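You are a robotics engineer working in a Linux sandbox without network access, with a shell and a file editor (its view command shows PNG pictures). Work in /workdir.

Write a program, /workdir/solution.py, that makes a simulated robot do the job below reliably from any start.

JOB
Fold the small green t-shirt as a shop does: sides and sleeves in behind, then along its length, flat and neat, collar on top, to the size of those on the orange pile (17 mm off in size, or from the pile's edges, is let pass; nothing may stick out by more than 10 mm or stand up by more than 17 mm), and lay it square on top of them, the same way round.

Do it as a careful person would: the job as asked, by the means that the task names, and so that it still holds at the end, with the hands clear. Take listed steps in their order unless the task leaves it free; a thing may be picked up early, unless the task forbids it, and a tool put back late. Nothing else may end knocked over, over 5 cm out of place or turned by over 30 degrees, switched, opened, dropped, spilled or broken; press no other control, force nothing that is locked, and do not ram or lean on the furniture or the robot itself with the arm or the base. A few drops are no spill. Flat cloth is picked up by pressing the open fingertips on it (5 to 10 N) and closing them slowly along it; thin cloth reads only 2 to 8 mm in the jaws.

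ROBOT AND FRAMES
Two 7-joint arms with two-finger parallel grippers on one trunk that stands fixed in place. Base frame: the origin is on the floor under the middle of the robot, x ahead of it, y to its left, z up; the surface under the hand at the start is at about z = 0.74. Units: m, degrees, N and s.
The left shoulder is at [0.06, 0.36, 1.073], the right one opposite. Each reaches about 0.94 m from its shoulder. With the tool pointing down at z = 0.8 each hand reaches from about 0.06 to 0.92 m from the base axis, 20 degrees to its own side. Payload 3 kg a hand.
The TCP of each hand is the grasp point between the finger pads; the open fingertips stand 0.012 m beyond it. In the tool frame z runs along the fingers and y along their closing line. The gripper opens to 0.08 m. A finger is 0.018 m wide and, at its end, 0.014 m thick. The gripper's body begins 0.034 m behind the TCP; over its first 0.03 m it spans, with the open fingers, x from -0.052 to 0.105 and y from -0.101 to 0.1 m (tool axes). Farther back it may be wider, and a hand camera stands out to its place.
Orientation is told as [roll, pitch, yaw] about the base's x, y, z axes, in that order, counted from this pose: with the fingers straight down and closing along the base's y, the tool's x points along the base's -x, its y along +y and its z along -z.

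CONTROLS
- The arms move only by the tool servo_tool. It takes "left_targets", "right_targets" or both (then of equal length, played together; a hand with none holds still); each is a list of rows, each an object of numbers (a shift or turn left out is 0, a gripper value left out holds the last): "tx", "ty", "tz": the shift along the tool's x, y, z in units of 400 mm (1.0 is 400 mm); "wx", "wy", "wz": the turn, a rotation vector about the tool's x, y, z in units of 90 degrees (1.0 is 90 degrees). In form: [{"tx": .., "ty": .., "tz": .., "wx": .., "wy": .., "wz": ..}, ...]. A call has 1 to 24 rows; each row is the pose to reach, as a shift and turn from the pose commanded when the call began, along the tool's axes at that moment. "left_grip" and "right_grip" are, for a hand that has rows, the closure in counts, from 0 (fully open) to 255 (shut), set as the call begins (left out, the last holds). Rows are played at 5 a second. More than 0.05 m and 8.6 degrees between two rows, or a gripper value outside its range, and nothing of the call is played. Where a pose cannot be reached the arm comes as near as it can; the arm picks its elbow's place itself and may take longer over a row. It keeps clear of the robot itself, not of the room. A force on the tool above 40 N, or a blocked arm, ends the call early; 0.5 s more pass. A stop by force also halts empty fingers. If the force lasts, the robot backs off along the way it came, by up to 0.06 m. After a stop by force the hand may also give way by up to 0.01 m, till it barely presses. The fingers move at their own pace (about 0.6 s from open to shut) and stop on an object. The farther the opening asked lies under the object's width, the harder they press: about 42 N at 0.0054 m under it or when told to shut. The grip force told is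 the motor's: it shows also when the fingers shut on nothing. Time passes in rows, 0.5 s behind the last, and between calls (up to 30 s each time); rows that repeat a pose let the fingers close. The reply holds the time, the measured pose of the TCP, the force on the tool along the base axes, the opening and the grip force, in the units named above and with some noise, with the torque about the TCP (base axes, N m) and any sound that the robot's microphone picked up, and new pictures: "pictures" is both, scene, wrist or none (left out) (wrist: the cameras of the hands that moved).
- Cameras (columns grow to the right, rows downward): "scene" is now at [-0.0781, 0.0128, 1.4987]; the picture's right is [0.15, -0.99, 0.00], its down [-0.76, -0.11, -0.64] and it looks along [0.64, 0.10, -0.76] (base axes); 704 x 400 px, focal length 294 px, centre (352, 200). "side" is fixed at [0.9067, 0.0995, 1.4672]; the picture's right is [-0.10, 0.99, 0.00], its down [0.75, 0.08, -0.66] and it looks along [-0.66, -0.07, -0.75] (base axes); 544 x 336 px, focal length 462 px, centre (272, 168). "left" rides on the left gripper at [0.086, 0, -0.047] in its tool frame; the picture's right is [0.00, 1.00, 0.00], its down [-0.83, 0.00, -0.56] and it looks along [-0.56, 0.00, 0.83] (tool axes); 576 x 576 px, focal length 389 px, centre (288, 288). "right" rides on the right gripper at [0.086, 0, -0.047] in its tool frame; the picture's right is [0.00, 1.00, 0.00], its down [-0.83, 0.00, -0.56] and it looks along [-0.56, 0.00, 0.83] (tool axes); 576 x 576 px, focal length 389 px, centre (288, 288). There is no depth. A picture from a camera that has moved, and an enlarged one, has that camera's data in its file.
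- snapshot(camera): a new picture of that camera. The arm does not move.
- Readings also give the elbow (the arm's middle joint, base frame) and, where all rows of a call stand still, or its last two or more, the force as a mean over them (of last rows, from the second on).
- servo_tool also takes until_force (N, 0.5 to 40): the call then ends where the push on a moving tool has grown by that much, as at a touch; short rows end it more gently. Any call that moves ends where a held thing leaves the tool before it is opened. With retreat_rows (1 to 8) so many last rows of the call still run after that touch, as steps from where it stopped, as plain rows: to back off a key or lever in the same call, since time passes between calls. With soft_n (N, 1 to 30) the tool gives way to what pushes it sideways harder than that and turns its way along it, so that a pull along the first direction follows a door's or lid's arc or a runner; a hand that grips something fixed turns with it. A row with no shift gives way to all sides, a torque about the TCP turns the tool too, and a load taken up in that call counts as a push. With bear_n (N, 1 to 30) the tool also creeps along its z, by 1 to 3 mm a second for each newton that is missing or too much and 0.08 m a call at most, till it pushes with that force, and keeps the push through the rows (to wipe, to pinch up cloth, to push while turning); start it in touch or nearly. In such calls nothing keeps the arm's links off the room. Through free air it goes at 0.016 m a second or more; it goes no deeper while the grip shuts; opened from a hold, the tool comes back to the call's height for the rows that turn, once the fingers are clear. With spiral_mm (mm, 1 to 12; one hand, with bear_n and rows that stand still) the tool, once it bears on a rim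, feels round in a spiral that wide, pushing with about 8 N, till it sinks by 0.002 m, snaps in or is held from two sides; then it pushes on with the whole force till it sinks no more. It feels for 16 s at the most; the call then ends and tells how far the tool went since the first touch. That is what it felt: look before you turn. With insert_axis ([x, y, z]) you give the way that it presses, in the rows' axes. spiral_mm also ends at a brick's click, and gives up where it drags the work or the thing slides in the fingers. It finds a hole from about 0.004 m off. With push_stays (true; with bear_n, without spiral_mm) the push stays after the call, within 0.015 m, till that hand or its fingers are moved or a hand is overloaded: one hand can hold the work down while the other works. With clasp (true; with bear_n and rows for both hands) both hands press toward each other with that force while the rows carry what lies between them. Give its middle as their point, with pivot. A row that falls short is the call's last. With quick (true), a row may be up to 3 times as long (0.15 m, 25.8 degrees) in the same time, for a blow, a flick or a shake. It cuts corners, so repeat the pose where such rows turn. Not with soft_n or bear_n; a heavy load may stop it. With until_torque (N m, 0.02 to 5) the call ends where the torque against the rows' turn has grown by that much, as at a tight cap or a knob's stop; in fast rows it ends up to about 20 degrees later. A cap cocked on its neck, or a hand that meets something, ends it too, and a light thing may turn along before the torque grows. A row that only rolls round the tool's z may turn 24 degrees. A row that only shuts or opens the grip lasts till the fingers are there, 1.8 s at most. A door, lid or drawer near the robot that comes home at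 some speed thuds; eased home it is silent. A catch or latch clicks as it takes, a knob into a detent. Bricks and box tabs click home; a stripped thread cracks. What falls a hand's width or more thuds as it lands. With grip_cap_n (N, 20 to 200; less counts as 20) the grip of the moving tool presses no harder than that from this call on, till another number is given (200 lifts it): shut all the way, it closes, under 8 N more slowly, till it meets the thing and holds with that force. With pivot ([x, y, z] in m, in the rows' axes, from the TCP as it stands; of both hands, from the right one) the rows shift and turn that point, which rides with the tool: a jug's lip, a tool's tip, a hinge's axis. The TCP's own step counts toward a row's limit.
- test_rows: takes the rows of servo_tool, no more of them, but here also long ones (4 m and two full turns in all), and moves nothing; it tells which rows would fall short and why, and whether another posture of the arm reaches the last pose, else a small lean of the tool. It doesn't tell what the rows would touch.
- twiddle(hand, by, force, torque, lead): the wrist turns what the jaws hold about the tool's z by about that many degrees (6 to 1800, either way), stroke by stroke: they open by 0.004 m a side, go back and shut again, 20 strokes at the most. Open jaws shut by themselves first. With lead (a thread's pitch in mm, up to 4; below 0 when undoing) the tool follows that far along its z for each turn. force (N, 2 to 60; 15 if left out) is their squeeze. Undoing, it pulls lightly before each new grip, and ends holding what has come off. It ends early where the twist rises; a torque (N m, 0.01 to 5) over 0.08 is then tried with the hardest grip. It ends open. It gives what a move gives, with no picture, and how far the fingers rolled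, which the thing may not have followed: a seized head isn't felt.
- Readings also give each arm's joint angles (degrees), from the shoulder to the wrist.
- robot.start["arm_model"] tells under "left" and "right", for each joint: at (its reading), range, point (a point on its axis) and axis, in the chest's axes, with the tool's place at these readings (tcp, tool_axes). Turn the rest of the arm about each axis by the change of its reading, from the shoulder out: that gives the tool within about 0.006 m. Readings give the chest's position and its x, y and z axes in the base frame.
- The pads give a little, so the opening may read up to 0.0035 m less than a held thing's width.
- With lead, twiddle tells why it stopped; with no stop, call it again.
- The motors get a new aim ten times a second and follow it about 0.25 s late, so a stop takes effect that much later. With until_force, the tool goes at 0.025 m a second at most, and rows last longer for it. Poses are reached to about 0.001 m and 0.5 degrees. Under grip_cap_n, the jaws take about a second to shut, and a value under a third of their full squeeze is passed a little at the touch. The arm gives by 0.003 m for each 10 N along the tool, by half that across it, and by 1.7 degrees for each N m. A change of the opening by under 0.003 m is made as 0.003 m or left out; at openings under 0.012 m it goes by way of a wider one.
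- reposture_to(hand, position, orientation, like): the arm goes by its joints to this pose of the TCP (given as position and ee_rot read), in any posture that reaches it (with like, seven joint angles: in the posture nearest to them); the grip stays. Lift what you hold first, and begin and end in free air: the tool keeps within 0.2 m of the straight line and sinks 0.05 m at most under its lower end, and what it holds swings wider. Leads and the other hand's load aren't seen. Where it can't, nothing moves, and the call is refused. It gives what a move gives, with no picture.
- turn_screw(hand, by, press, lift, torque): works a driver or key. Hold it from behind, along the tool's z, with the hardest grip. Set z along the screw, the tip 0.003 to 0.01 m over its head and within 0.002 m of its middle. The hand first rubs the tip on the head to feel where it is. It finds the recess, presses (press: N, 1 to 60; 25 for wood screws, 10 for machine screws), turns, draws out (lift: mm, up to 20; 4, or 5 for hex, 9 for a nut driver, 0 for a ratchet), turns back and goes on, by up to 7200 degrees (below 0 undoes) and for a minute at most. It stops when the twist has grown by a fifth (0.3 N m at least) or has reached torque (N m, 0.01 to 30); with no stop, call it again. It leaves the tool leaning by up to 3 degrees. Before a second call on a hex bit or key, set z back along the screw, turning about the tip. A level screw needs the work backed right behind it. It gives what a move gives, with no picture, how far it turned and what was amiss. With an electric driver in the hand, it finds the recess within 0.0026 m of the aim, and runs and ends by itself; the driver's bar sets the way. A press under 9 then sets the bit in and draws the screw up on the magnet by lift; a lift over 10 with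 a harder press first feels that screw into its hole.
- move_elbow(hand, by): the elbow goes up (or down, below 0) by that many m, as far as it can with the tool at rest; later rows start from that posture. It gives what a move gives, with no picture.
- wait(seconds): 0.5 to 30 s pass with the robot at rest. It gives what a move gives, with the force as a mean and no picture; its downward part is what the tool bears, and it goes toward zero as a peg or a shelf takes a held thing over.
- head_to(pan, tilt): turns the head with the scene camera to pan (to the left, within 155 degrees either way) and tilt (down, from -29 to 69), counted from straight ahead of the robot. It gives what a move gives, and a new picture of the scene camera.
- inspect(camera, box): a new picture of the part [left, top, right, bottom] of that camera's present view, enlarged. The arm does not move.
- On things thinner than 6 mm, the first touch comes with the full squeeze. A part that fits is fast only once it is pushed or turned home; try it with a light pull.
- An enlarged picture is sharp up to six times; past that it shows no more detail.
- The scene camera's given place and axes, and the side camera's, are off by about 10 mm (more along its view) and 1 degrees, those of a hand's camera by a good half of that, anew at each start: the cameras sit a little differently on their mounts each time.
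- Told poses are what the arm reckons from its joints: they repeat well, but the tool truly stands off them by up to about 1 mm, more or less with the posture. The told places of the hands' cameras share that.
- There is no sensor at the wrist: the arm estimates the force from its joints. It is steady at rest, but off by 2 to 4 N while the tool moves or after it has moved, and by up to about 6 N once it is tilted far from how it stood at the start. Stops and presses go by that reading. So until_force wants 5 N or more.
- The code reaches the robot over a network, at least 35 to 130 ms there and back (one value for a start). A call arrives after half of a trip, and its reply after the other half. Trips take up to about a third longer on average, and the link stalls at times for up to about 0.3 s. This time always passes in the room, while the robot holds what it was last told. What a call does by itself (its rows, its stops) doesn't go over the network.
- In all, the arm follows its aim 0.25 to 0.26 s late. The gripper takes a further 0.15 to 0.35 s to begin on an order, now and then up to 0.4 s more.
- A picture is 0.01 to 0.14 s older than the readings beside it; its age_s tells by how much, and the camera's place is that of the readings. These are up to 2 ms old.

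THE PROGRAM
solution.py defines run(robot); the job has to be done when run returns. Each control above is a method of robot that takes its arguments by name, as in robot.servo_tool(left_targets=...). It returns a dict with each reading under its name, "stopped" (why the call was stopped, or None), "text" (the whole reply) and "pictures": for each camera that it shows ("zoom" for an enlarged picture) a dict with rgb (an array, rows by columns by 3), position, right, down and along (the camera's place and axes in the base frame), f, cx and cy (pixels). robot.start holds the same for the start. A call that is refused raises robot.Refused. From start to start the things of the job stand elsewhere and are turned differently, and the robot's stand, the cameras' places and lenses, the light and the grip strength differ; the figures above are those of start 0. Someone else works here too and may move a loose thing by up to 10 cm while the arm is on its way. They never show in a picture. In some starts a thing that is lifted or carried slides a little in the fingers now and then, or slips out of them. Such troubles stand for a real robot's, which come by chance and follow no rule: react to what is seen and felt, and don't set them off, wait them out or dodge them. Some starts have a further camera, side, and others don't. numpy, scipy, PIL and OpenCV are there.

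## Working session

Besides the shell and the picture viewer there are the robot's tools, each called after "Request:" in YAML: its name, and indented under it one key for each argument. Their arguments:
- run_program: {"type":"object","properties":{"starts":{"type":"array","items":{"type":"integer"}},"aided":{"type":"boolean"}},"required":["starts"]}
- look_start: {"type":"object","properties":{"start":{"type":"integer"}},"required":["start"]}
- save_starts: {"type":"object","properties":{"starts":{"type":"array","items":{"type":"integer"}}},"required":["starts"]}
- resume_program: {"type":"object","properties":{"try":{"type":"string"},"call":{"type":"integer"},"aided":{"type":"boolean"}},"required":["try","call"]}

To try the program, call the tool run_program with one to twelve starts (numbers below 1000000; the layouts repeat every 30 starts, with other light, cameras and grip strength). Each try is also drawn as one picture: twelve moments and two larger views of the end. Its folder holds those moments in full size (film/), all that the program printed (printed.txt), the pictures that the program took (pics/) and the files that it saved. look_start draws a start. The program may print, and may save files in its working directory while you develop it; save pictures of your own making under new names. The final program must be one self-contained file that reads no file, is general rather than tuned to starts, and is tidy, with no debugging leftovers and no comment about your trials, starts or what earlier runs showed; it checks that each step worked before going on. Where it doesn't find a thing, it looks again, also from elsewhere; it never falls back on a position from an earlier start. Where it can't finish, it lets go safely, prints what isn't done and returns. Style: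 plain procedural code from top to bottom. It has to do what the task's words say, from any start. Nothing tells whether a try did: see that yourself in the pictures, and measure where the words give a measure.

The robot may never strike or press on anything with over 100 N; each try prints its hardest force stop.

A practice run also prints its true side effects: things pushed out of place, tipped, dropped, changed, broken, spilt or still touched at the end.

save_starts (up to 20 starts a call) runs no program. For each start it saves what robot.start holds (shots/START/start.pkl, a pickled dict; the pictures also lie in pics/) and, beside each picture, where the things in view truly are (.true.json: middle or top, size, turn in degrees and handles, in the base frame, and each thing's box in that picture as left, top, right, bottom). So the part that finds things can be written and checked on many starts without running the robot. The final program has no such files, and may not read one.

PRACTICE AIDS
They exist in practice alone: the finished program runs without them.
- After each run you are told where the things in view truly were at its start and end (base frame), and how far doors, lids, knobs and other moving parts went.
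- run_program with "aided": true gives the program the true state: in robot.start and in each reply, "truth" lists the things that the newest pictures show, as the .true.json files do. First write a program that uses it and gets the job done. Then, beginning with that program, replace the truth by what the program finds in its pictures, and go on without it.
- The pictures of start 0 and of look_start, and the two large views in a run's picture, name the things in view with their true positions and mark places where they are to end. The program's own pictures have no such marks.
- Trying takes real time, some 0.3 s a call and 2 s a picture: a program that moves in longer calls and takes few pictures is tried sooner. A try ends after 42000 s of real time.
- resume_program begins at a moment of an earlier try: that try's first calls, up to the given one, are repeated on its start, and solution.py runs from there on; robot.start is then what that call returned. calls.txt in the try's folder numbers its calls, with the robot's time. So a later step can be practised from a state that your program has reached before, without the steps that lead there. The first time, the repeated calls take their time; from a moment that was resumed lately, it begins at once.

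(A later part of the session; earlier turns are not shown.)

```bash
cd /workdir && cat src/p3*.py src/p4*.py
```

```text
# ---------------------------------------------------------------- seeing

def camera_frame(picture, mount):
    """The camera's place and axes, corrected for how it sits on its mount."""
    axes = np.array([picture["right"], picture["down"], picture["along"]]).T
    return picture["position"] + axes @ mount[:3], axes @ Rotation.from_rotvec(mount[3:]).as_matrix()


def to_pixels(picture, places, z):
    origin, axes = camera_frame(picture, picture["mount"])
    seen = (places - origin[:2]) @ axes[:2] + (z - origin[2]) * axes[2]
    return seen[..., :2] / np.maximum(seen[..., 2:], 1e-3) * picture["f"] + [picture["cx"] - 0.5, picture["cy"] - 0.5]


def to_places(picture, pixels, z, mount):
    origin, axes = camera_frame(picture, mount)
    rays = np.c_[(pixels - [picture["cx"] - 0.5, picture["cy"] - 0.5]) / picture["f"], np.ones(len(pixels))] @ axes.T
    return origin[:2] + rays[:, :2] * (z - origin[2]) / rays[:, 2:]


def in_clear_view(pixels):
    """Which pixels lie in a hand camera's picture and not behind its open fingers."""
    across, down = np.abs(pixels[..., 0] - 288), pixels[..., 1]
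    return (across < 284) & (down > 3) & (down < 572) & ((down < 375) | (across < 135))


def photograph(hand):
    return dict(world["robot"].snapshot(camera=hand)["pictures"][hand], mount=world["mount"][hand])


def viewpoint(hand, place, height):
    """The pose that holds a hand's camera over a place, looking straight down."""
    pose = make_pose(place, TABLE + height, -180 * SIDE[hand], (CAMERA_LEAN, 0))
    pose[:3] -= tool_axes(pose) @ CAMERA + [0.07 * height, 0, 0]
    while not reaches(hand, pose) and np.linalg.norm(pose[:2] - SHOULDER[hand][:2]) > 0.5:
        pose[:2] -= 0.01 * unit(pose[:2] - SHOULDER[hand][:2])
    return leaned(hand, pose)


def look_down(hand, place, height=0.52):
    if elbows_wandered():
        park()
    travel({hand: viewpoint(hand, place, height)})
    return photograph(hand)


def colour_map(picture, z):
    """Masks of the table as seen from above, for things at height z: seen, green, yellow and orange."""
    places = MAP_ORIGIN + np.moveaxis(np.indices(MAP_SHAPE), 0, -1) * CELL
    pixels = to_pixels(picture, places, z).astype(np.float32)
    image = cv2.remap(cv2.GaussianBlur(picture["rgb"], (0, 0), 0.7), pixels, None, cv2.INTER_LINEAR).astype(np.float32)
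    depth = places[..., 0] - table_edge(places[..., 1])
    seen = in_clear_view(pixels) & (depth > -0.03) & (depth < 0.68)
    table = image[seen & (depth > 0.02) & (np.abs(places[..., 1]) < 0.5)][::17]
    brightness = table.min(axis=1)
    white = np.median(table[brightness >= np.percentile(brightness, 70)], axis=0)
    red, green, blue = np.moveaxis(image / white + 0.03, -1, 0)
    return {"seen": seen,
            "green": seen & (green > 1.07 * red) & (green > 1.2 * blue),
            "yellow": seen & (green > 2.0 * blue) & (green > 0.74 * red) & (red > 0.93 * green) & (red > 0.45),
            "orange": seen & (red > 1.35 * green) & (red > 2.0 * blue) & (red > 0.55) & (depth > 0.01) & (places[..., 1] < 0.3)}


def even_points(outline, spacing=0.003):
    """A closed outline as evenly spaced points that run anticlockwise, with their outward normals."""
    if cv2.contourArea(outline.astype(np.float32), oriented=True) < 0:
        outline = outline[::-1]
    ring = as_complex(np.vstack([outline, outline[:1]]))
    run = np.r_[0, np.cumsum(np.abs(np.diff(ring)))]
    points = np.interp(np.arange(0, run[-1], spacing), run, ring)
    chords = np.roll(points, -2) - np.roll(points, 2)
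    return as_points(points), as_points(-1j * chords / np.maximum(np.abs(chords), 1e-9))


def biggest_patch(mask, seen):
    """The outline, area and middle of a mask's biggest patch, or None."""
    mask = cv2.morphologyEx(mask.astype(np.uint8), cv2.MORPH_OPEN, np.ones((3, 3), np.uint8))
    mask = cv2.morphologyEx(mask, cv2.MORPH_CLOSE, np.ones((5, 5), np.uint8))
    contour = max(cv2.findContours(mask, cv2.RETR_EXTERNAL, cv2.CHAIN_APPROX_NONE)[0], key=cv2.contourArea, default=None)
    if contour is None or cv2.contourArea(contour) * CELL ** 2 < 0.004:
        return None
    filled = cv2.drawContours(np.zeros_like(mask), [contour], 0, 1, -1)
    outline = MAP_ORIGIN + gaussian_filter1d(contour[:, 0, ::-1].astype(float), 2, axis=0, mode="wrap") * CELL
    points, normals = even_points(outline)
    return {"points": points, "normals": normals, "mask": filled > 0, "area": filled.sum() * CELL ** 2,
            "middle": MAP_ORIGIN + np.argwhere(filled).mean(axis=0) * CELL,
            "whole": not (cv2.dilate(filled, np.ones((7, 7), np.uint8)) > seen).any()}


def shirt_in(picture, z):
    colours = colour_map(picture, z)
    shirt = biggest_patch(colours["green"] | colours["yellow"], colours["seen"])
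    if shirt:
        shirt["front_up"] = (colours["yellow"] & shirt["mask"]).sum() * CELL ** 2 > 0.0002
    return shirt


def table_edge(y):
    return world["edge"][0] + world["edge"][1] * y


def edge_profiles(picture, offsets):
    """The steepness of the brightness on lines across the table's near edge, and the pixels on those lines."""
    ys = np.arange(-0.42, 0.42, 0.01)[:, None]
    pixels = to_pixels(picture, np.stack(np.broadcast_arrays(table_edge(ys) + offsets, ys), axis=-1), TABLE)
    grey = map_coordinates(picture["rgb"].min(axis=2).astype(float), [pixels[..., 1], pixels[..., 0]], order=1, mode="nearest")
    return gaussian_filter1d(grey, 4, axis=1, order=1) * in_clear_view(pixels), pixels


def edge_ends(picture):
    """Two pixels far apart on the table's near edge, or None if it does not show well."""
    steepness, pixels = edge_profiles(picture, np.arange(-0.04, 0.04, 0.0005))
    clear = steepness.max(axis=1) > max(1.5, 0.45 * steepness.max())
    found = pixels[np.arange(len(pixels)), steepness.argmax(axis=1)][clear]
    if len(found) < 12:
        return None
    line = cv2.fitLine(found.astype(np.float32), cv2.DIST_L1, 0, 0.01, 0.01).ravel()
    found = found[np.abs((found - line[2:]) @ left_of(line[:2])) < 1.2]
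    if len(found) < 12:
        return None
    line = cv2.fitLine(found.astype(np.float32), cv2.DIST_L2, 0, 0.01, 0.01).ravel()
    return line[2:] + np.outer((found[[0, -1]] - line[2:]) @ line[:2], line[:2])


def view_edge(hand, x, z, yaw, lean):
    y = 0.36 - np.sqrt(max(0.46 ** 2 - (x - 0.06) ** 2, 0.15 ** 2))
    yaw *= SIDE[hand]
    travel({hand: leaned(hand, make_pose((x, y * SIDE[hand]), z, yaw, -lean * toward(yaw)))})
    return photograph(hand)


def find_table_edge():
    offsets = np.arange(0.17, 0.7, 0.001)
    for hand, x in ((hand, x) for hand in HANDS for x in (0.55, 0.45, 0.65)):
        world["edge"] = (0.0, 0.0)
        picture = view_edge(hand, x, 1.15, 0, 30)
        world["edge"] = (offsets[np.clip(edge_profiles(picture, offsets)[0], -4, 4).sum(axis=0).argmax()], 0.0)
        if edge_ends(picture) is not None:
            return
    raise Setback("the table's edge is not to be seen")


def calibrate(hand):
    """Works out from several views of the table's near edge where that runs and how a hand's camera sits on its mount."""
    pictures = [view_edge(hand, world["edge"][0] + ahead, z, yaw, lean) for ahead, z, yaw, lean in (
        (0.2, 1.15, 0, 30), (0.08, 0.95, 0, 34), (0.10, 1.1, -50, 20), (0.22, 1.1, -90, 20), (0.05, 1.1, -130, 20),
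        (0.08, 0.93, -180, 10), (0.28, 1.1, -180, 15))]
    views = [(picture, ends) for picture in pictures if (ends := edge_ends(picture)) is not None]
    if not views:
        raise Setback("the table's edge is not to be seen")

    def misfits(guess):
        places = np.vstack([to_places(picture, ends, TABLE, guess[:6]) for picture, ends in views])
        return np.r_[(places[:, 0] - guess[6] - guess[7] * places[:, 1]) / 0.0006, guess[:3] / 0.006, guess[3:6] / 0.012]

    best = least_squares(misfits, np.r_[np.zeros(6), world["edge"]], loss="soft_l1", f_scale=2.0, x_scale=0.01).x
    world["mount"][hand], world["edge"] = best[:6], best[6:]
    trace("survey", hand, len(views), best, np.abs(misfits(best)[:-6]).max())


def search(what, recognise, guess, height):
    """Looks for a thing from above, where it is expected and then elsewhere, until it is seen whole and from close to plumb."""
    for place in [guess] + [(x, y) for x in (0.55, 0.8) for y in (-0.3, 0.3)]:
        for _ in range(3):
            found = recognise(look_down("left" if place[1] > 0 else "right", place, height))
            if not found:
                break
            if found["whole"] and np.linalg.norm(found["middle"] - place) < 0.1:
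                return found
            place = found["middle"]
        if found:
            return found
    raise Setback(f"the {what} is not to be seen")


def find_shirt(guess, z=TABLE + 0.005, height=0.52):
    return search("green shirt", lambda picture: shirt_in(picture, z), guess, height)


# ---------------------------------------------------------------- reading the shirt's outline

def shirt_model():
    return even_points(np.vstack([HALF_OUTLINE, HALF_OUTLINE[-2:0:-1] * [-1, 1]]))


def matches(shirt, model, normals, turn, shift, within):
    """For model points placed by a turn and a shift: the nearest outline points and which of them fit."""
    distance, nearest = cKDTree(shirt["points"]).query(as_points(turn * model + shift))
    aligned = np.real(as_complex(shirt["normals"])[nearest] * np.conj(turn * normals)) > 0.8
    return nearest, aligned * np.exp(-0.5 * (distance / within) ** 4)


def fit_outline(shirt, weight):
    """Lays the flat shirt's outline on the seen one so that the weighted parts fit best.

    Gives the collar's place, the u and v axes, how well each model point fits and the weighted mean of that.
    """
    model, normals = (as_complex(part) for part in shirt_model())
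    seen = as_complex(shirt["points"])
    used = np.flatnonzero(weight)
    at_model, at_seen = (grid.ravel() for grid in np.meshgrid(used[::4], np.arange(0, len(seen), 2)))
    around = np.array([[-20], [-10], [0], [10], [20]])
    ours, theirs = model[(at_model + around) % len(model)], seen[(at_seen + around) % len(seen)]
    turn = ((theirs - theirs.mean(0)) * np.conj(ours - ours.mean(0))).sum(0)
    turn /= np.maximum(np.abs(turn), 1e-12)
    shift = theirs.mean(0) - turn * ours.mean(0)
    alike = np.argsort(np.abs(turn * ours + shift - theirs).max(0))[:4000]
    turn, shift, few = turn[alike, None], shift[alike, None], used[::4]
    scores = matches(shirt, model[few], normals[few], turn, shift, 0.012)[1] @ weight[few]
    fits = []
    for best in np.argsort(-scores)[:25]:
        t, s = turn[best, 0], shift[best, 0]
        for within in (0.015, 0.012, 0.01, 0.01, 0.008, 0.008):
            nearest, fit = matches(shirt, model, normals, t, s, within)
            share = fit * weight / max(fit @ weight, 1e-9)
            t = np.exp(1j * np.angle(share @ ((seen[nearest] - share @ seen[nearest]) * np.conj(model - share @ model))))
            s = share @ seen[nearest] - t * (share @ model)
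        fit = matches(shirt, model, normals, t, s, 0.009)[1]
        fits.append({"collar": as_points(s), "u": as_points(t), "v": as_points(1j * t), "fit": fit,
                     "score": fit @ weight / weight.sum()})
    return max(fits, key=lambda found: found["score"])


def read_outline(shirt):
    """Fits the whole shirt, its hem end and its collar end to the seen outline."""
    u, v = np.abs(shirt_model()[0]).T
    body = 1.0 * ((u < 0.135) | (v > 0.2))
    hem = (v > LENGTH - 0.08) * np.where(u > 0.11, 1.0, 0.5)
    top = (v < 0.2) * np.where(u < 0.075, 2.5, np.where(u < 0.135, 1.0, 0.3))
    return fit_outline(shirt, body), fit_outline(shirt, hem), fit_outline(shirt, top)


def on_shirt(frame, u, v):
    return frame["collar"] + u * frame["u"] + v * frame["v"]


def edge_from(patch, place, way, lane=0.008, reach=0.05):
    """How far it is from a place to the outline, going one way along a narrow lane."""
    ahead, aside = (patch["points"] - place) @ way, (patch["points"] - place) @ left_of(way)
    met = (np.abs(aside) < lane) & (np.abs(ahead) < reach) & (patch["normals"] @ way > 0)
    if not met.any():
        raise Setback("an edge of the shirt is not where it was expected")
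    return np.median(ahead[met])
```

```bash
cd /workdir && cat src/p5*.py src/p6*.py
```

```text
# ---------------------------------------------------------------- taking hold of cloth and putting it down

def pinch_pose(hand, place, way, yaw_wanted, scoop=0.0, lean_wanted=0):
    """The pose that pinches at a place, closing as nearly along a way as the arm's reach allows, and what that costs."""
    best, least = None, np.inf
    for twist in sorted(range(-90, 91, 15), key=abs):
        for yaw in heading(way) + twist + np.array([-450, -270, -90, 90, 270]):
            for lean in sorted(range(-32, 33, 4), key=abs):
                cost = abs(twist) + abs(lean - lean_wanted) + 0.1 * abs(yaw - yaw_wanted)
                if cost < least and -195 < yaw * SIDE[hand] < 45:
                    pose = make_pose(place, TOUCH + 0.004, yaw, lean * toward(yaw) - scoop * toward(heading(way) + twist))
                    if reaches(hand, pose) and reaches(hand, shifted(pose, up=0.06)) and headroom(pose) > 0.005:
                        best, least = pose, cost
    return best, least


def pinch(poses, opening, least_width, floor=TABLE):
    """Presses the open fingertips on the cloth and shuts them; each hand has to get least_width of it."""
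    if any(pose is None for pose in poses.values()):
        raise Setback("the cloth lies out of reach")
    at_height = lambda z: {hand: make_pose(pose, floor + z, pose[3], pose[4:]) for hand, pose in poses.items()}
    holding = [hand for hand in HANDS if hand not in poses and holds(hand)]
    if holding:
        move(at_height(0.14), step=0.08, turn=18, opening=opening, quick=True)
        move(at_height(0.07))
    else:
        travel(at_height(0.07), opening)
    move(at_height(0.02), step=0.01, until_force=10)
    stay(poses, hold=2, bear_n=7)
    stay(poses, opening=0, bear_n=7)
    widths = [world["reading"][hand + "_grip_width"] for hand in poses]
    trace("pinch", widths)
    if min(widths) < least_width:
        stay(poses, opening=opening)
        move({hand: shifted(pose_of(hand), up=0.07) for hand in poses})
        raise Missed("the fingers caught too little cloth")


def holds(hand):
    return 0.001 < world["reading"][hand + "_grip_width"] < 0.014 and world["reading"][hand + "_grasp_force"] > 5


def carry(paths, step=0.045, **options):
    move({hand: [leaned(hand, pose) for pose in path] for hand, path in paths.items()}, step=step, **options)
    if not all(holds(hand) for hand in paths):
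        raise Setback("the cloth slipped out of the fingers")


def let_go(hands, wipe, opening=0.02):
    """Opens the fingers a little and wipes them off the cloth, which leaves the pinched spot flat."""
    stay(hands, opening=opening)
    try:
        move({hand: [leaned(hand, shifted(pose_of(hand), wipe, up)) for up in (0, 0.06)] for hand in hands}, step=0.03)
    except FellShort:
        park()


def pinch_pair(spots, opening, least_width, scoop=0.0, floor=TABLE):
    """Pinches two spots, each a place and a closing way, with the hands side by side."""
    spots = sorted(spots, key=lambda spot: -spot[0][1])
    line = heading(spots[0][0] - spots[1][0]) - 90
    pinch({hand: pinch_pose(hand, *spot, line - 90 * SIDE[hand], scoop)[0] for hand, spot in zip(HANDS, spots)},
          opening, least_width, floor)
    return pair_grasp()


def pair_grasp():
    """How the two hands hold the cloth: their middle, span, the way they face and their yaws counted from that."""
    left, right = pose_of("left"), pose_of("right")
    facing = heading(left - right) - 90
    return {"middle": (left + right)[:2] / 2, "span": np.linalg.norm((left - right)[:2]), "facing": facing,
            "left": left[3] - facing, "right": right[3] - facing}


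def carry_pair(grasp, waypoints, **options):
    """Carries with both hands through waypoints, each the hands' middle, their height and the way they face."""
    carry({hand: [make_pose(middle + SIDE[hand] * grasp["span"] / 2 * toward(facing + 90), z, facing + grasp[hand])
                  for middle, z, facing in waypoints] for hand in HANDS}, **options)


def laying_path(end, way, length, drag, floor, facing, last=0.019):
    """Waypoints that bring hanging cloth down along a way so that it lies straight, with the hands at end."""
    return [(end - back * way, floor + up, facing) for back, up in (
        (length + drag, length + 0.04), (length + drag - 0.01, length - 0.02), (0.095, last + 0.04), (0.035, last + 0.006), (0, last))]


def put_down_and_clear():
    """Lowers whatever is still held onto the table, lets it go and raises the hands."""
    holding = [hand for hand in HANDS if holds(hand)]
    try:
        if holding and max(pose_of(hand)[2] for hand in holding) > TABLE + 0.06:
            shift = work_middle() - np.mean([pose_of(hand)[:2] for hand in holding], axis=0)
            move({hand: [leaned(hand, make_pose(pose_of(hand)[:2] + shift, z, pose_of(hand)[3]))
                         for z in (max(pose_of(hand)[2], TABLE + 0.15), TABLE + 0.07)] for hand in holding})
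    except Setback as setback:
        print(f"While putting the shirt down: {setback}.")
    for clearing in (lambda: stay(HANDS, opening=0.04), park):
        try:
            clearing()
        except Setback as setback:
            print(f"While clearing the hands: {setback}.")


# ---------------------------------------------------------------- spreading the shirt out

def work_line():
    """Where the spread shirt's hem is to lie: near the robot, with the sleeves clear of the pile."""
    y = max(0.05, pile_corners(world["pile"])[:, 1].max() + 0.275)
    return np.array([max(0.385, table_edge(y) + 0.02), y])


def work_middle():
    return work_line() + [0.17, 0]


def lift_to(grasp, waypoint):
    place, z, _ = waypoint
    carry_pair(grasp, [(grasp["middle"], max(TABLE + 0.1, pose_of("left")[2]), grasp["facing"]),
                       ((grasp["middle"] + place) / 2, z + 0.03, 0), (place, z + 0.01, 0), waypoint], hold=2)


def lay_toward_robot(grasp, length, drag, farthest, wipe):
    """Lifts what both hands hold till it hangs and lays it out towards the robot."""
    end, way = work_line() + [0.03, 0], np.array([-1.0, 0])
    path = laying_path(end, way, min(length, farthest - end[0]), drag, TABLE, 0)
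    lift_to(grasp, (path[0][0], TABLE + length + 0.03, 0))
    carry_pair(grasp, [(path[0][0], TABLE + length - 0.01, 0)] + path[1:])
    let_go(HANDS, wipe * way)


def farthest_hem():
    """How far out a hem may lie for both hands to pinch its corners with upright fingers."""
    return 0.06 + np.sqrt(0.765 ** 2 - (0.21 + work_line()[1]) ** 2)


def shake_out(shirt, choice):
    """Hangs the shirt from one tip, takes its lowest end with the other hand and lays it down stretched between them."""
    spokes = shirt["points"] - shirt["middle"]
    length = np.linalg.norm(spokes, axis=1)
    tips = np.flatnonzero(length == np.max([np.roll(length, k) for k in range(-20, 21)], axis=0))
    tips = sorted(tips, key=lambda tip: 0.3 * spokes[tip, 1] - length[tip])
    poses = [pinch_pose("right", shirt["points"][tip] - 0.014 * unit(spokes[tip]), unit(spokes[tip]), 0)[0] for tip in tips
             if shirt["points"][tip, 0] > table_edge(shirt["points"][tip, 1]) + 0.02]
    poses = [pose for pose in poses if pose is not None]
    if not poses:
        return drag_to_middle(shirt)
    hold_by_tip_and_tail(poses[choice % len(poses)])


def drag_to_middle(shirt):
    hand = "left" if shirt["middle"][1] > 0 else "right"
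    nearest = shirt["points"][np.linalg.norm(shirt["points"] - work_middle(), axis=1).argmin()]
    way = unit(nearest - shirt["middle"])
    pinch({hand: pinch_pose(hand, nearest - 0.02 * way, way, 0)[0]}, 0.05, 0.001)
    carry({hand: [shifted(pose_of(hand), up=0.1), make_pose(work_middle(), TABLE + 0.4, pose_of(hand)[3]),
                  make_pose(work_middle(), TABLE + 0.07, pose_of(hand)[3])]})
    let_go([hand], (0, 0), 0.05)


def hold_by_tip_and_tail(tip):
    pinch({"right": tip}, 0.04, 0.001)
    x, y = work_line() + [0.12, 0]
    y = min(y + 0.12, np.sqrt(0.8 ** 2 - (x - 0.06) ** 2) - 0.36)
    carry({"right": [shifted(pose_of("right"), up=0.1)] + [make_pose((x, y + aside), TABLE + up, 0) for aside, up in (
        (-0.15, 0.3), (0, 0.53), (-0.03, 0.40), (-0.37, 0.21))]})
    move({"left": viewpoint("left", (x, y + 0.03), 0.36)}, step=0.08, turn=18, quick=True)
    tail = shirt_in(photograph("left"), TABLE + 0.008)
    if not tail:
        raise Setback("the hanging end of the shirt is not to be seen")
    end = tail["points"][tail["points"][:, 1].argmax()]
    way = unit(end - tail["points"][np.linalg.norm(tail["points"] - end, axis=1) < 0.05].mean(axis=0))
    trace("tail", end, way)
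    pinch({"left": pinch_pose("left", end - 0.012 * way, way, 0)[0]}, 0.04, 0.001)
    grasp = dict(pair_grasp(), span=0.36)
    grasp["right"] = 0.0
    carry_pair(grasp, [(work_middle(), TABLE + 0.36, 0)])
    carry_pair(dict(grasp, span=0.54), [(work_middle(), TABLE + 0.36, 0)], step=0.005, until_force=5)
    grasp = pair_grasp()
    trace("span", grasp["span"])
    lay_toward_robot(dict(grasp, span=grasp["span"] - 0.01), 0.31, 0.05, farthest_hem(), 0.02)


def hold_by_shoulders(shirt, frame):
    """Hangs the shirt from above its side seams and trails its hem over the table, which lays the hem flat."""
    spots = []
    for side in (1, -1):
        way = unit(0.5 * side * frame["u"] - frame["v"])
        place = on_shirt(frame, 0.148 * side, 0.066)
        spots.append((place + (edge_from(shirt, place, way) - 0.014) * way, way))
    grasp = pinch_pair(spots, 0.04, 0.0019)
    grasp["span"] += 0.008
    end = work_line() - [0.035, 0]
    path = [(end + [back, 0], TABLE + up, 0) for back, up in ((0.46, 0.385), (0.37, 0.335), (0.07, 0.06), (0, 0.025))]
    lift_to(grasp, path[0])
    carry_pair(grasp, path[1:])
    let_go(HANDS, (-0.02, 0))


def hem_corner(shirt, frame, side, half_width=HALF_WIDTH):
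    """The seen corner of the hem on one side."""
    inside = on_shirt(frame, side * (half_width - 0.022), LENGTH - 0.022)
    return inside + sum(way * edge_from(shirt, inside, way) for way in (side * frame["u"], frame["v"]))


def hold_by_hem(shirt, frame):
    spots = [(hem_corner(shirt, frame, side) - 0.015 * side * frame["u"] - 0.014 * frame["v"], frame["v"]) for side in (1, -1)]
    lay_toward_robot(pinch_pair(spots, 0.04, 0.0022, scoop=3), 0.40, 0.045, 0.9, 0.04)


def spread_out():
    """Works the shirt open till it lies flat and face down with its hem towards the robot."""
    last, shakes = None, 0
    for _ in range(8):
        shirt = find_shirt(work_middle() + [0.04, 0])
        body, hem, top = read_outline(shirt)
        flat = body["score"] > 0.85 and body["v"][0] < -0.95
        trace("look", last, body["score"], hem["score"], top["score"], shirt["front_up"], shirt["area"])
        if flat and not shirt["front_up"]:
            return
        try:
            if flat:
                last = "ends"
                side = np.sign(body["u"][1])
                corner = hem_corner(shirt, body, side) - 0.014 * (side * body["u"] + body["v"])
                hold_by_tip_and_tail(pinch_pose("right", corner, side * body["u"], 0)[0])
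            elif hem["score"] > (0.7 if last == "shoulders" and hem["v"][0] > 0.9 else 0.8) and (last != "hem" or body["score"] > 0.7):
                last = "hem"
                hold_by_hem(shirt, hem)
            elif top["score"] > 0.75 and last != "shoulders":
                last = "shoulders"
                hold_by_shoulders(shirt, top)
            else:
                last, shakes = "ends", shakes + 1
                shake_out(shirt, (shakes - 1) // 2)
        except Setback as setback:
            print(f"Spreading the shirt: {setback}.")
            last = None if isinstance(setback, Missed) else last
            put_down_and_clear()
    raise Setback("the shirt would not lie flat")
```

```bash
cd /workdir && cat src/p7*.py src/p9*.py
```

```text
# ---------------------------------------------------------------- folding

def arc(start, end, end_z, height):
    """Places and heights on the arc that turns cloth over from start to end."""
    return [(start + (end - start) * (1 - np.cos(angle)) / 2, TOUCH + 0.005 + (end_z - TOUCH - 0.005) * angle / np.pi + height * np.sin(angle))
            for angle in np.linspace(0, np.pi, 9)[1:]]


def side_fold_paths(places, ends, outward):
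    """For each hand its pinch and the arc after it. The hand at the hem leans back, to pass under the other arm."""
    plans = []
    for hands in (HANDS, HANDS[::-1]):
        for far_yaw in (0, -180 * SIDE[hands[0]]):
            paths, cost = {}, abs(far_yaw) / 20
            for hand, place, (end, z), yaw, lean in zip(hands, places, ends, (far_yaw, 0), (0, 20)):
                pose, strain = pinch_pose(hand, place, outward, yaw, lean_wanted=lean)
                if pose is not None:
                    paths[hand] = [pose] + [leaned(hand, make_pose(*step, pose[3], pose[4:]))
                                            for step in arc(place, end, z, 0.42 * np.linalg.norm(end - place))]
                    cost += strain + 0.7 * np.linalg.norm((paths[hand][-1] - pose)[4:]) + 200 * (headroom(paths[hand][-1]) < 0.004)
            if len(paths) == 2:
                plans.append((cost, paths))
    plans = [paths for _, paths in sorted(plans, key=lambda plan: plan[0])]
    if not plans:
        raise Setback("a side of the shirt lies out of reach")
    approach = lambda hand, pose: [leaned(hand, shifted(pose, (0, 0.12 * SIDE[hand]), 0.13)), shifted(pose, up=0.06)]
    return next((paths for paths in plans if all_in_reach({hand: approach(hand, path[0]) + path for hand, path in paths.items()})), plans[0])


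def face_down_frame(shirt, weight):
    """The shirt's axes with u towards the robot's left."""
    frame = fit_outline(shirt, weight)
    if frame["score"] < 0.6 or frame["v"][0] > -0.85:
        raise Setback("the shirt no longer lies straight")
    return dict(frame, u=frame["u"] * np.sign(frame["u"][1]))


def fold_side(side, other_done):
    """Takes the sleeve's end and the hem's corner of one side (+1 is the left) and folds that side onto the back."""
    shirt = find_shirt(work_line() + [0.21, 0])
    u, v = shirt_model()[0].T
    frame = face_down_frame(shirt, 1.0 * ((np.abs(u) < 0.135) | (v > 0.2)) * ((u * side > -0.07) | (not other_done)))
    outward, width = side * frame["u"], world["pile"]["size"][1] - 0.003
    across, along = (shirt["points"] - frame["collar"]) @ outward, (shirt["points"] - frame["collar"]) @ frame["v"]
    sleeve = (along > 0.095) & (along < 0.15) & (across > 0.12)
    if not sleeve.any():
        raise Setback("a sleeve is not where it was expected")
    sleeve_v = np.clip(along[sleeve][across[sleeve].argmax()] + 0.012, 0.115, 0.14)
    sleeve_u = np.median(across[sleeve & (np.abs(along - sleeve_v) < 0.008)]) - 0.014
    corner = hem_corner(shirt, frame, side) - frame["collar"]
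    takes = [(sleeve_u, sleeve_v, width, 0.768), (corner @ outward - 0.014, corner @ frame["v"] - 0.018, width - TAPER, 0.763)]
    places, ends = [], []
    for (u, v, wanted, z), allowance in zip(takes, FOLD_ALLOWANCE):
        line = wanted / 2
        if other_done:
            line = wanted - edge_from(shirt, on_shirt(frame, 0, min(v, LENGTH - 0.04)), -outward, reach=0.15)
        places.append(on_shirt(frame, side * u, v))
        ends.append((on_shirt(frame, side * (2 * line - u + allowance), v), z + 0.004 * other_done * (v < 0.2)))
        trace("fold", side, u, v, line)
    paths = side_fold_paths(places, ends, outward)
    pinch({hand: path[0] for hand, path in paths.items()}, 0.04, 0.0015)
    carry({hand: path[1:] for hand, path in paths.items()}, step=0.035)
    let_go(HANDS, -0.035 * outward)


def side_line(patch, start, way, outward, distances):
    """A straight line through the outline beside a run of places: a point on it and its way."""
    places = [start + distance * way for distance in distances]
    edge = np.array([place + outward * edge_from(patch, place, outward, reach=0.16) for place in places])
    line = cv2.fitLine(edge.astype(np.float32), cv2.DIST_L2, 0, 0.01, 0.01).ravel().astype(float)
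    return line[2:], line[:2] * np.sign(line[:2] @ way)


def read_strip():
    """Measures the shirt with both sides folded in: its axes and its width at the shoulders, the middle and the hem."""
    strip = find_shirt(work_line() + [0.21, 0], TABLE + 0.008)
    down = np.linalg.eigh(np.cov(np.argwhere(strip["mask"]).T))[1][:, 1]
    down *= -np.sign(down[0])
    aside = -left_of(down)
    along = (strip["points"] - strip["middle"]) @ down
    collar = strip["middle"] + along.min() * down
    edges = np.array([[edge_from(strip, collar + v * down, side * aside, reach=0.16) for side in (1, -1)] for v in (0.07, 0.13, 0.22, 0.3, 0.39)])
    trace("strip", edges.sum(axis=1), np.ptp(along), down)
    return strip, {"collar": collar, "u": aside, "v": down}, edges.sum(axis=1)


def fold_length():
    """Takes the hem's two corners and lays them on the shoulders."""
    strip, frame, widths = read_strip()
    corners = [hem_corner(strip, frame, side, widths[-1] / 2) for side in (1, -1)]
    middle = np.mean(corners, axis=0)
    spots = [(corner + unit(middle - corner) * min(0.014, np.linalg.norm(middle - corner) - 0.069) - 0.016 * frame["v"], frame["v"])
             for corner in corners]
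    grasp = pinch_pair(spots, 0.052, 0.003, scoop=8)
    hem = (grasp["middle"] - frame["collar"]) @ frame["v"]
    pull = max(0.0, frame["collar"][0] - 0.82) * frame["v"]
    end = on_shirt(frame, 0, 2 * world["pile"]["size"][0] - hem + LENGTH_ALLOWANCE) + pull
    facing = heading(-frame["v"])
    path = [(grasp["middle"] + pull, TOUCH + 0.02, facing)] + [(*step, facing) for step in arc(grasp["middle"] + pull, end, 0.778, 0.14)[1:]]
    carry_pair(grasp, path, step=0.04)
    let_go(HANDS, -0.035 * frame["v"])
    return frame["collar"] + pull + 0.11 * frame["v"], -frame["v"]


def read_packet(guess, way, floor=TABLE):
    """Measures the folded shirt whose collar points about that way: middle, way, size and the two corners of its fold."""
    patch = find_shirt(guess, floor + 0.012, 0.44)
    box = cv2.boxPoints(cv2.minAreaRect((patch["points"] * 1000).astype(np.float32))) / 1000
    way = max((unit(box[k] - box[k - 1]) for k in range(4)), key=lambda side: side @ way)
    aside = left_of(way)
    fold, fold_way = side_line(patch, patch["middle"], aside, -way, np.arange(-0.06, 0.061, 0.015))
    sides = [side_line(patch, fold, way, side * aside, np.arange(0.025, 0.11, 0.015)) for side in (1, -1)]
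    corners = [fold + fold_way * ((place - fold) @ left_of(run)) / (fold_way @ left_of(run)) for place, run in sides]
    size = np.ptp(patch["points"] @ np.array([way, aside]).T, axis=0)
    trace("packet", box.mean(axis=0), heading(way), size, corners)
    return dict(patch, middle=box.mean(axis=0), way=way, size=size, corners=corners)


def turn_packet(packet):
    """Presses the open fingers on the packet and slides it round till its collar points the other way from the pile's."""
    turn = wrap(180 * (world["pile"]["way"][0] > 0) - heading(packet["way"]), -90)
    y = max(work_line()[1], 0.11)
    goal = np.array([max(0.5, table_edge(y) + 0.135), y])
    if abs(turn) < 20:
        return packet
    start = make_pose(packet["middle"] - 0.01 * packet["way"], TABLE + 0.08, heading(packet["way"]))
    travel({"left": start})
    move({"left": shifted(start, up=-0.055)}, step=0.01, until_force=8)
    stay(["left"], hold=3, bear_n=6)
    move({"left": make_pose(goal, pose_of("left")[2], start[3] + 1.04 * turn)}, turn=7, bear_n=6)
    move({"left": shifted(pose_of("left"), up=0.08)}, step=0.03)
    return read_packet(goal, toward(heading(packet["way"]) + turn))


# ---------------------------------------------------------------- the job

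def persist(step, *arguments):
    """Does a step, and does it again from a new look where the fingers missed the cloth."""
    for _ in range(2):
        try:
            return step(*arguments)
        except Missed as missed:
            print(f"Trying again: {missed}.")
    return step(*arguments)


def fold_and_lay():
    spread_out()
    persist(fold_side, 1, False)
    persist(fold_side, -1, True)
    packet = turn_packet(read_packet(*persist(fold_length)))
    fetch_pile(packet)
    pile = world["pile"]
    persist(lambda: lay_on_pile(read_packet(packet["middle"], packet["way"]), pile))
    laid = read_packet(pile["middle"], pile["way"], TABLE + PILE_HEIGHT)
    trace("laid", in_pile_axes(pile, laid["points"]).min(0), in_pile_axes(pile, laid["points"]).max(0))
    return_pile(True)


def run(robot):
    world.update(robot=robot, reading=robot.start, pile=None, pushed=False, yaw=dict.fromkeys(HANDS, 0.0),
                 mount={hand: np.zeros(6) for hand in HANDS})
    try:
        find_table_edge()
        for hand in HANDS:
            calibrate(hand)
        world["home"] = find_pile()
        fold_and_lay()
    except Setback as setback:
        print(f"Not done: {setback}.")
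    put_down_and_clear()
```

```bash
cd /workdir && cat src/p8*.py dev/tail.py build.sh
```

```text
# ---------------------------------------------------------------- the pile

def in_pile_axes(pile, places):
    return (places - pile["middle"]) @ np.array([pile["way"], left_of(pile["way"])]).T


def pile_corners(pile):
    return pile["middle"] + np.array([[1, 1], [1, -1], [-1, -1], [-1, 1]]) * pile["size"] / 2 @ np.array([pile["way"], left_of(pile["way"])])


def pile_in(picture, covered):
    """The pile's middle, size (length, width) and the way its collar points: the collar's end has the sloping corners."""
    colours = colour_map(picture, TABLE + PILE_HEIGHT - 0.006)
    patch = biggest_patch(colours["orange"] | covered * (colours["green"] | colours["yellow"]), colours["seen"])
    if not patch or not 0.02 < patch["area"] < 0.075:
        return None
    box = cv2.boxPoints(cv2.minAreaRect((patch["points"] * 1000).astype(np.float32))) / 1000
    middle, way = box.mean(axis=0), unit(max(box[1] - box[0], box[2] - box[1], key=np.linalg.norm))
    bare = np.linalg.norm(box[:, None] - patch["points"], axis=2).min(axis=1)
    if (world["pile"]["way"] if world["pile"] else (bare - bare.mean()) @ box) @ way < 0:
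        way = -way
    size = np.ptp(box @ np.array([way, left_of(way)]).T, axis=0) + 2 * PILE_RIM
    trace("pile", middle, heading(way), size, bare, patch["whole"])
    return {"middle": middle, "way": way, "size": world["pile"]["size"] if world["pile"] else size, "whole": patch["whole"]}


def find_pile(covered=False):
    guess = world["pile"]["middle"] if world["pile"] else (0.62, -0.33)
    world["pile"] = search("orange pile", lambda picture: pile_in(picture, covered), guess, 0.5)
    return world["pile"]


def pushed(pile, side, slant, turn, length):
    """Where a push on one side (its inward way in degrees from the collar's) takes the pile, step by step."""
    steps, middle = [pile], pile["middle"]
    for part in np.arange(0.5, 6) / 6:
        middle = middle + length / 6 * toward(heading(pile["way"]) + side + slant + part * turn)
        steps.append(dict(pile, middle=middle, way=toward(heading(pile["way"]) + (part + 1 / 12) * turn)))
    return steps


def pushing_pose(hand, pile, side, gap=0.0):
    inward = toward(heading(pile["way"]) + side)
    half = pile["size"][int(side % 180 != 0)] / 2
    return make_pose(pile["middle"] - (half + 0.012 + gap) * inward, TABLE + 0.02,
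                     wrap(heading(inward) + 180, -25 * SIDE[hand]), 30 * inward)


def can_push(hand, steps, side):
    path = [pushing_pose(hand, steps[0], side, 0.025)] + [pushing_pose(hand, step, side) for step in steps]
    return np.ptp([pose[3] for pose in path]) < 90 and all(reaches(hand, pose, WRIST_FAR + 0.02) for pose in path)


def plan_push(pile, cost, undoable):
    """The hand, the side and the steps of the push that lowers the cost most; if undoable, one that can be pushed back."""
    plans = [(side, pushed(pile, side, slant, bend * length, length), 0.05 * length + 0.0002 * abs(slant) + 0.00002 * abs(bend) + 0.02 * (side % 180 == 0))
             for side in (90, -90, 0, 180) for slant in (-15, 0, 15)
             for bend in np.arange(-150, 151, 30) for length in np.arange(0.02, 0.36, 0.015)]
    for side, steps, _ in sorted(plans, key=lambda plan: cost(plan[1][-1]) + plan[2]):
        if cost(steps[-1]) > cost(pile) - 0.005:
            continue
        on_table = all((corners[:, 0] > table_edge(corners[:, 1]) + 0.005).all() for corners in map(pile_corners, steps))
        hands = [hand for hand in HANDS[::-1] if on_table and can_push(hand, steps, side)]
        if hands and (not undoable or all(any(can_push(hand, [step], side + 180) for hand in HANDS) for step in steps[3:])):
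            return hands[0], side, steps
    return None


def push(hand, side, steps, covered):
    """Sets the open fingers beside the pile, unless a last look shows that it has been moved, and pushes."""
    start = pushing_pose(hand, steps[0], side, 0.025)
    travel({hand: leaned(hand, shifted(start, up=0.22))})
    again = pile_in(photograph(hand), covered)
    if again and again["whole"] and np.linalg.norm(again["middle"] - steps[0]["middle"]) > 0.025:
        return
    move({hand: shifted(start, up=0.08)})
    if not move({hand: start}, step=0.01, until_force=10)["stopped"]:
        world.update(pushed=True, pile=None)
        try:
            move({hand: [pushing_pose(hand, step, side) for step in steps]}, step=0.012, turn=3)
        except Setback as setback:
            print(f"While sliding the pile: {setback}.")
        world["pile"] = min(steps, key=lambda step: np.linalg.norm((pushing_pose(hand, step, side) - pose_of(hand))[:2]))
    back = shifted(pose_of(hand), -0.03 * unit(pose_of(hand)[4:]))
    move({hand: [back, shifted(back, up=0.1)]}, step=0.02)


def slide_pile(cost, good_enough, covered, undoable):
    """Pushes the pile along the table till its cost is small enough."""
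    for pushes in range(7):
        expected = world["pile"]
        pile = find_pile(covered)
        if not world["pushed"] and np.linalg.norm(pile["middle"] - expected["middle"]) > 0.025:
            world["home"] = pile
        plan = cost(pile) > good_enough and pushes < 6 and plan_push(pile, cost, undoable)
        if not plan:
            return cost(pile)
        trace("push", *plan[:2], plan[2][-1]["middle"], heading(plan[2][-1]["way"]), cost(plan[2][-1]))
        push(*plan, covered)


def fetching_cost(pile, packet):
    """How far the pile lies out of the left hand's reach, or too close to the packet."""
    corners = pile_corners(pile)
    far_left = np.linalg.norm(corners[0 if pile["way"][0] > 0 else 2] - SHOULDER["left"][:2])
    return max(0, far_left - 0.84) + 2 * max(0, corners[:, 1].max() + 0.07 - packet["points"][:, 1].min())


def distance_from_home(pile):
    home = world["home"]
    return np.linalg.norm(pile["middle"] - home["middle"]) + 0.0015 * abs(wrap(heading(pile["way"]) - heading(home["way"])))


def fetch_pile(packet):
    if slide_pile(lambda pile: fetching_cost(pile, packet), 0.025, False, True) > 0.05:
        raise Setback("the pile would not slide into both hands' reach")


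def return_pile(covered):
    if world["pushed"] and slide_pile(distance_from_home, 0.025, covered, False) > 0.05:
        raise Setback("the pile would not slide back to its place")


def lay_on_pile(packet, pile):
    """Takes the face-down packet by the corners of its fold and lays it on the pile, which turns it front up."""
    middle = np.mean(packet["corners"], axis=0)
    spots = [(corner + 0.015 * unit(middle - corner) + 0.014 * packet["way"], -packet["way"]) for corner in packet["corners"]]
    grasp = pinch_pair(spots, 0.045, 0.004)
    top, length = TABLE + PILE_HEIGHT, pile["size"][0]
    facing = wrap(heading(pile["way"]) * 2) / 2
    end = pile["middle"] - (length / 2 - RELEASE_INSET) * pile["way"]
    path = laying_path(end, -pile["way"], length - 0.02, 0.005, top, facing, last=0.03)
    carry_pair(grasp, [(grasp["middle"] + 0.03 * packet["way"], TABLE + 0.12, grasp["facing"]),
                       (grasp["middle"] + 0.1 * packet["way"], top + length + 0.03, grasp["facing"])], step=0.035)
    grasp["span"] += 0.004
    carry_pair(grasp, [(path[0][0], top + length + 0.03, facing)], step=0.035, hold=4)
    carry_pair(grasp, path[1:], step=0.025)
    let_go(HANDS, -0.04 * pile["way"], 0.03)




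# ================= development wrapper =================
import time as _time, pickle as _pickle, os as _os, builtins as _b, traceback as _tb
_D={'n':0,'t0':_time.time()}
def _fmt(a):
    if isinstance(a,(float,np.floating)): return '%.4g'%a if abs(a)>=1 else ('%.4f'%a).rstrip('0')
    if isinstance(a,(list,tuple,np.ndarray)): return '['+','.join(_fmt(x) for x in a)+']'
    return str(a)
def _log(*a):
    with open('log.txt','a') as f: _b.print(*[_fmt(x) for x in a],file=f)
def trace(*a): _log('#',_D['n'],*a)
def print(*a): _log('# PRINT',_D['n'],*a)
def startno(): return int(_os.getcwd().split('start')[-1].split('_')[0])
class _Proxy:
    def __init__(s,r): s.r=r; s.start=r.start; s.Refused=r.Refused
    def __getattr__(s,name):
        def call(**kw):
            if name=='servo_tool' and _D.get('watch') and any(holds(h) for h in HANDS): kw.setdefault('pictures',_D['watch'])
            r=getattr(s.r,name)(**kw); _D['n']+=1
            import sys; f=sys._getframe(1); who=[]
            while f and len(who)<5: who.append(f.f_code.co_name); f=f.f_back
            q=r if 'left_position' in r else world['reading']
            _log('[%d]'%_D['n'],'t=%s w=%.0f'%(q['time'],_time.time()-_D['t0']),'<'.join(w for w in who if w not in('move','call','<lambda>')),*([f"{h[0]}:{_fmt(q[h+'_position'])}{_fmt(np.round(q[h+'_ee_rot']))} F{_fmt(np.round(q[h+'_ft_force']))} w{q[h+'_grip_width']}" for h in HANDS] if name!='snapshot' else []),'STOP '+str(r['stopped'])[:100] if r.get('stopped') else '')
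            for ln in r['text'].split('\n'):
                if not ln.startswith(('time:','left_','right_','chest','head pan','taken')) and 'allow a turn' not in ln and ln.strip(): _log('    TXT',ln[:250])
            if 'left_joint angles' in r: _log('    q',np.round(r['left_joint angles']),np.round(r['right_joint angles']))
            for t in r.get('truth') or []:
                if 'green' in t['name']: _log('    T green',t['own_corners'],'neck',t['neck'],'top',t['top_z'],'corners',np.array(t['corners'])[:,:2])
                elif 'orange' in t['name'] and name=='snapshot': _log('    T orange',t['centre'],t['yaw']+90)
            if r.get('pictures'):
                out={k:(v if k!='pictures' else {c:{a:(b if a!='rgb' else cv2.imencode('.jpg',b[...,::-1],[1,97])[1]) for a,b in p.items()} for c,p in v.items()}) for k,v in r.items()}
                out['world']={k:v for k,v in world.items() if k!='robot'}; out['who']=who
                _pickle.dump(out,open('r%03d.pkl'%_D['n'],'wb'))
            return r
        return call
def resume_from(robot,path,n):
    world.update(_pickle.load(open('/workdir/runs/%s/r%03d.pkl'%(path,n),'rb'))['world'],robot=robot); _D['n']=n
    world['reading']=robot.wait(seconds=0.5)
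_run=run
def run(robot):
    try: (experiment if 'experiment' in globals() else _run)(_Proxy(robot))
    except Exception: _log('# EXC',_tb.format_exc())
    _log('# END')
#!/bin/bash
cd /workdir; cat src/p[1-9]_*.py dev/tail.py "$@" > solution.py; python -m pyflakes solution.py 2>/dev/null | head; python -c "import ast;ast.parse(open('solution.py').read())"; date
```

```bash
cd /workdir && cat tools/laid.py tools/res.py tools/brief.py tools/off.py; ls runs | tail -12; ls dev; cat dev/x3.py
```

```text
# laid.py out pat [width]: close top views of the strip, the packets and the laid shirt
import sys;sys.path.insert(0,'/workdir/tools')
from sheet import *
out,pat=sys.argv[1],sys.argv[2]; w=int(sys.argv[3]) if len(sys.argv)>3 else 370; cols=int(sys.argv[4]) if len(sys.argv)>4 else 5
kinds=(sys.argv[5] if len(sys.argv)>5 else 'strip,first,last,laid').split(',')
rows={k:[] for k in kinds}
for d in sorted(sum([glob.glob('/workdir/runs/'+q) for q in pat.split(',')],[]),key=lambda s:int(re.findall(r'start(\d+)',s)[0])):
    log=open(d+'/log.txt').read(); ev=[(int(a),b,c) for a,b,c in re.findall(r'^# (\d+) (strip|packet|laid) (\S*)',log,re.M)]
    laid=[e[0] for e in ev if e[1]=='laid']; pk=[e for e in ev if e[1]=='packet' and e[0] not in laid]
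    if 'laid' in kinds and not laid: continue
    pick={'strip':[e for e in ev if e[1]=='strip'][-1:],'first':pk[:1],'last':pk[-1:],'laid':[e for e in ev if e[1]=='packet' and e[0] in laid][-1:],'laid0':[e for e in ev if e[1]=='packet' and e[0] in laid][:1]}
    for k in kinds:
        if not pick[k]: rows[k].append((np.zeros((8,8,3),np.uint8),'')); continue
        n,_,mid=pick[k][0]; r=load(d+'/r%03d.pkl'%n); p=list(r['pictures'].values())[0]
        t=[t for t in r.get('truth') or [] if 'green' in t['name']]
        mid=eval(mid) if k!='strip' else (t[0]['centre'][:2] if t else (0.6,0.08))
        im=ortho(p,mid,0.24 if k=='strip' else 0.15,560,z=0.795 if 'laid' in k else 0.752)[...,::-1]; im=np.clip(im*(200/max(np.percentile(im,85),50)),0,255).astype(np.uint8)
        rows[k].append((im,d.split('start')[1]+':%d'%n+(' z%.3f'%t[0]['top_z'] if t else '')))
N=len(rows[kinds[0]]); al=[]
for i in range(0,N,cols):
    for k in kinds: al+=(rows[k][i:i+cols]+[(np.zeros((8,8,3),np.uint8),'')]*cols)[:cols]
cv2.imwrite(out,mont([a for a,b in al],cols,w,[b for a,b in al]))
# res.py pat: true rectangles of the packet (face down, laid, end) against the pile
import sys,glob,re,numpy as np
def rect(l):
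    c=np.array(eval(l.split('corners ')[1])); neck=np.array(eval(l.split('neck ')[1].split(' top')[0]))[:2]
    e=[c[k]-c[k-1] for k in range(4)]; m=c.mean(0); i=int(np.argmax([x@(neck-m)/np.linalg.norm(x) for x in e]))
    return c,(np.linalg.norm(e[i])+np.linalg.norm(e[i-2]))/2,(np.linalg.norm(e[i-1])+np.linalg.norm(e[i-3]))/2,float(l.split('top ')[1].split()[0])
for d in sorted(sum([glob.glob('/workdir/runs/'+q) for q in sys.argv[1].split(',')],[]),key=lambda s:int(re.findall(r'start(\d+)',s)[0])):
    g=o=None;out=[];L=open(d+'/log.txt').read().split('\n')
    for i,l in enumerate(L):
        if 'T green' in l: g=l
        if 'T orange' in l and 'T orange' not in L[i-1]: o=l
        m=re.match(r'# (\d+) (packet|laid|mark) ?(\w*)',l)
        if m and g:
            c,a,b,z=rect(g)
            if m.group(2)=='packet':
                if 'laid' not in L[i+1]: out.append('%s:%dx%d z%d'%(m.group(1),a*1000,b*1000,z*1000-740))
            elif o:
                p=np.array(eval(o.split()[2]))[:2]; y=np.radians(float(o.split()[3])); q=(c-p)@np.array([[np.cos(y),np.sin(y)],[-np.sin(y),np.cos(y)]]).T
                q=q[np.argsort(np.arctan2(q[:,1],q[:,0]))]
                out.append('%s %s:%dx%d z%d %s'%(m.group(2).upper()+m.group(3),m.group(1),a*1000,b*1000,z*1000-782,(q*1000).round().astype(int).tolist()))
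    print(d.split('start')[1]+')',' | '.join(out))
# brief.py runprefix: one compact line per start
import sys,glob,re
for d in sorted(sum([glob.glob('/workdir/runs/'+q) for q in sys.argv[1].split(',')],[]),key=lambda s:int(re.findall(r'start(\d+)',s)[0])):
    out=[];skip=sys.argv[2].split(',') if len(sys.argv)>2 else []
    for l in open(d+'/log.txt').read().split('\n'):
        m=re.match(r'# (\d+) (\w+) ?(.*)',l)
        if m:
            n,k,r=m.groups()
            if k in('survey','tail','pile','span','fold') and k not in skip or (k in skip and k not in('survey','tail','pile','span','fold')): continue
            if k=='look': a=r.split(); r='%s %.2f/%.2f/%.2f%s'%(a[0][:4],*map(float,a[1:4]),'F' if a[4]=='True' else ''); k=''
            elif k=='pinch': k=''; r='p'+','.join('%d'%(float(x)*1e4) for x in r.strip('[]').split(','))
            else: r=re.sub(r'-?0\.\d+',lambda x:'%d'%round(float(x.group())*1000),r)
            out.append((n+':' if not r.startswith('p') or k else '')+(k+' ' if k else '')+r)
        elif l.startswith('# PRINT'): out.append('!'+l[8:])
        elif l.startswith('# EXC'): out.append('!!EXC')
        elif 'STOP' in l and 'force on the tool chan' not in l: out.append('STOP'+l.split()[0]+l.split('STOP')[1][:80])
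        elif 'TXT' in l and ('out of reach' in l): out.append('short('+re.sub(r'.*\(row \d+: ','',l)[:30]+')')
        elif 'TXT' in l and not re.search('stopped in row|every row|would fall short|stops so far',l): out.append('TXT '+l[8:100])
    print(d.split('start')[1]+')',' '.join(out))
# offline access to the program's functions with a logged world
import sys,glob,pickle,re; sys.path.insert(0,'/workdir/tools')
from sheet import load,ortho,mont
exec(''.join(open(f).read() for f in sorted(glob.glob('/workdir/src/p[1-9]_*.py'))))
def trace(*a): print(*[np.round(x,3) if isinstance(x,(float,np.ndarray)) else x for x in a])
def at(run,n):
    r=load('/workdir/runs/%s/r%03d.pkl'%(run,n)); world.update(r['world']); h,p=list(r['pictures'].items())[0]
    return dict(p,mount=world['mount'].get(h,np.zeros(6)))
018_start31
019_start31
020_start60
020_start61
020_start62
020_start64
020_start66
020_start71
020_start76
020_start79
020_start83
020_start86
base0.py
base1.py
e1.py
e10.py
e11.py
e12.py
e13.py
e2.py
e3.py
e4.py
e5.py
e6.py
e7.py
e8.py
e9.py
tail.py
x1.py
x2.py
x3.py
def experiment(robot):
    world.update(robot=robot, reading=robot.start, pile=None, pushed=False, yaw=dict.fromkeys(HANDS,0.0), mount={hand: np.zeros(6) for hand in HANDS})
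    travel({})
    for h in HANDS:
        world['reading']=robot.reposture_to(hand=h,position=PARK[h][:3].tolist(),orientation=[0,0,PARK[h][3]],like=[25*SIDE[h],-29,0,151,0,58,85*SIDE[h]])
    for x0 in (0.39,0.45):
     for y0 in (0.05,0.11,0.17):
      for side in (1,-1):
        out=''
        for far in HANDS:
          near=OTHER[far]; out+=' | far=%s '%far[0]
          for lean,lat in ((0,0),(12,0),(20,0),(20,10),(28,10)):
            o=np.array([0,side*1.0])
            pl={far:np.array([x0+0.31,y0+side*0.21]),near:np.array([x0+0.018,y0+side*0.145])}
            en={far:np.array([x0+0.31,y0-side*0.005]),near:np.array([x0+0.018,y0+side*0.04])}
            paths={}
            for h in HANDS:
                p,c=pinch_pose(h,pl[h],o,0,0,lean*(h==near))
                if p is None or c>40: paths=None; break
                A=arc(pl[h],en[h],0.765,0.42*np.linalg.norm(pl[h]-en[h]),p[3])
                for i,a in enumerate(A): a[4:]=p[4:]+[0,lat*(h==near)*SIDE[far]*min(1,(i+1)/4)]
                A+=[shifted(A[-1],-0.035*o),shifted(A[-1],-0.035*o,0.05)]
                paths[h]=[leaned(h,q) for q in [shifted(p,(0,0.12*SIDE[h]),0.13),shifted(p,up=0.06),p]+A]
            if not paths: out+='-'; continue
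            r=robot.test_rows(**{h+'_targets':rows_for(pose_of(h),paths[h]) for h in HANDS})
            g=min(gap_between({h:paths[h][i] for h in HANDS}) for i in range(13))
            import re
            out+=(' ok' if 'every row' in r['text'] else ' X'+re.findall(r'row (\d+)',r['text'])[0]+('m' if 'meet' in r['text'] else '?'))+'(%d)'%(g*1000)
          if paths: out+=' L%d/%d'%(np.linalg.norm(paths[far][2][4:]),np.linalg.norm(paths[far][-3][4:]))
        trace(x0,y0,side,out)
```

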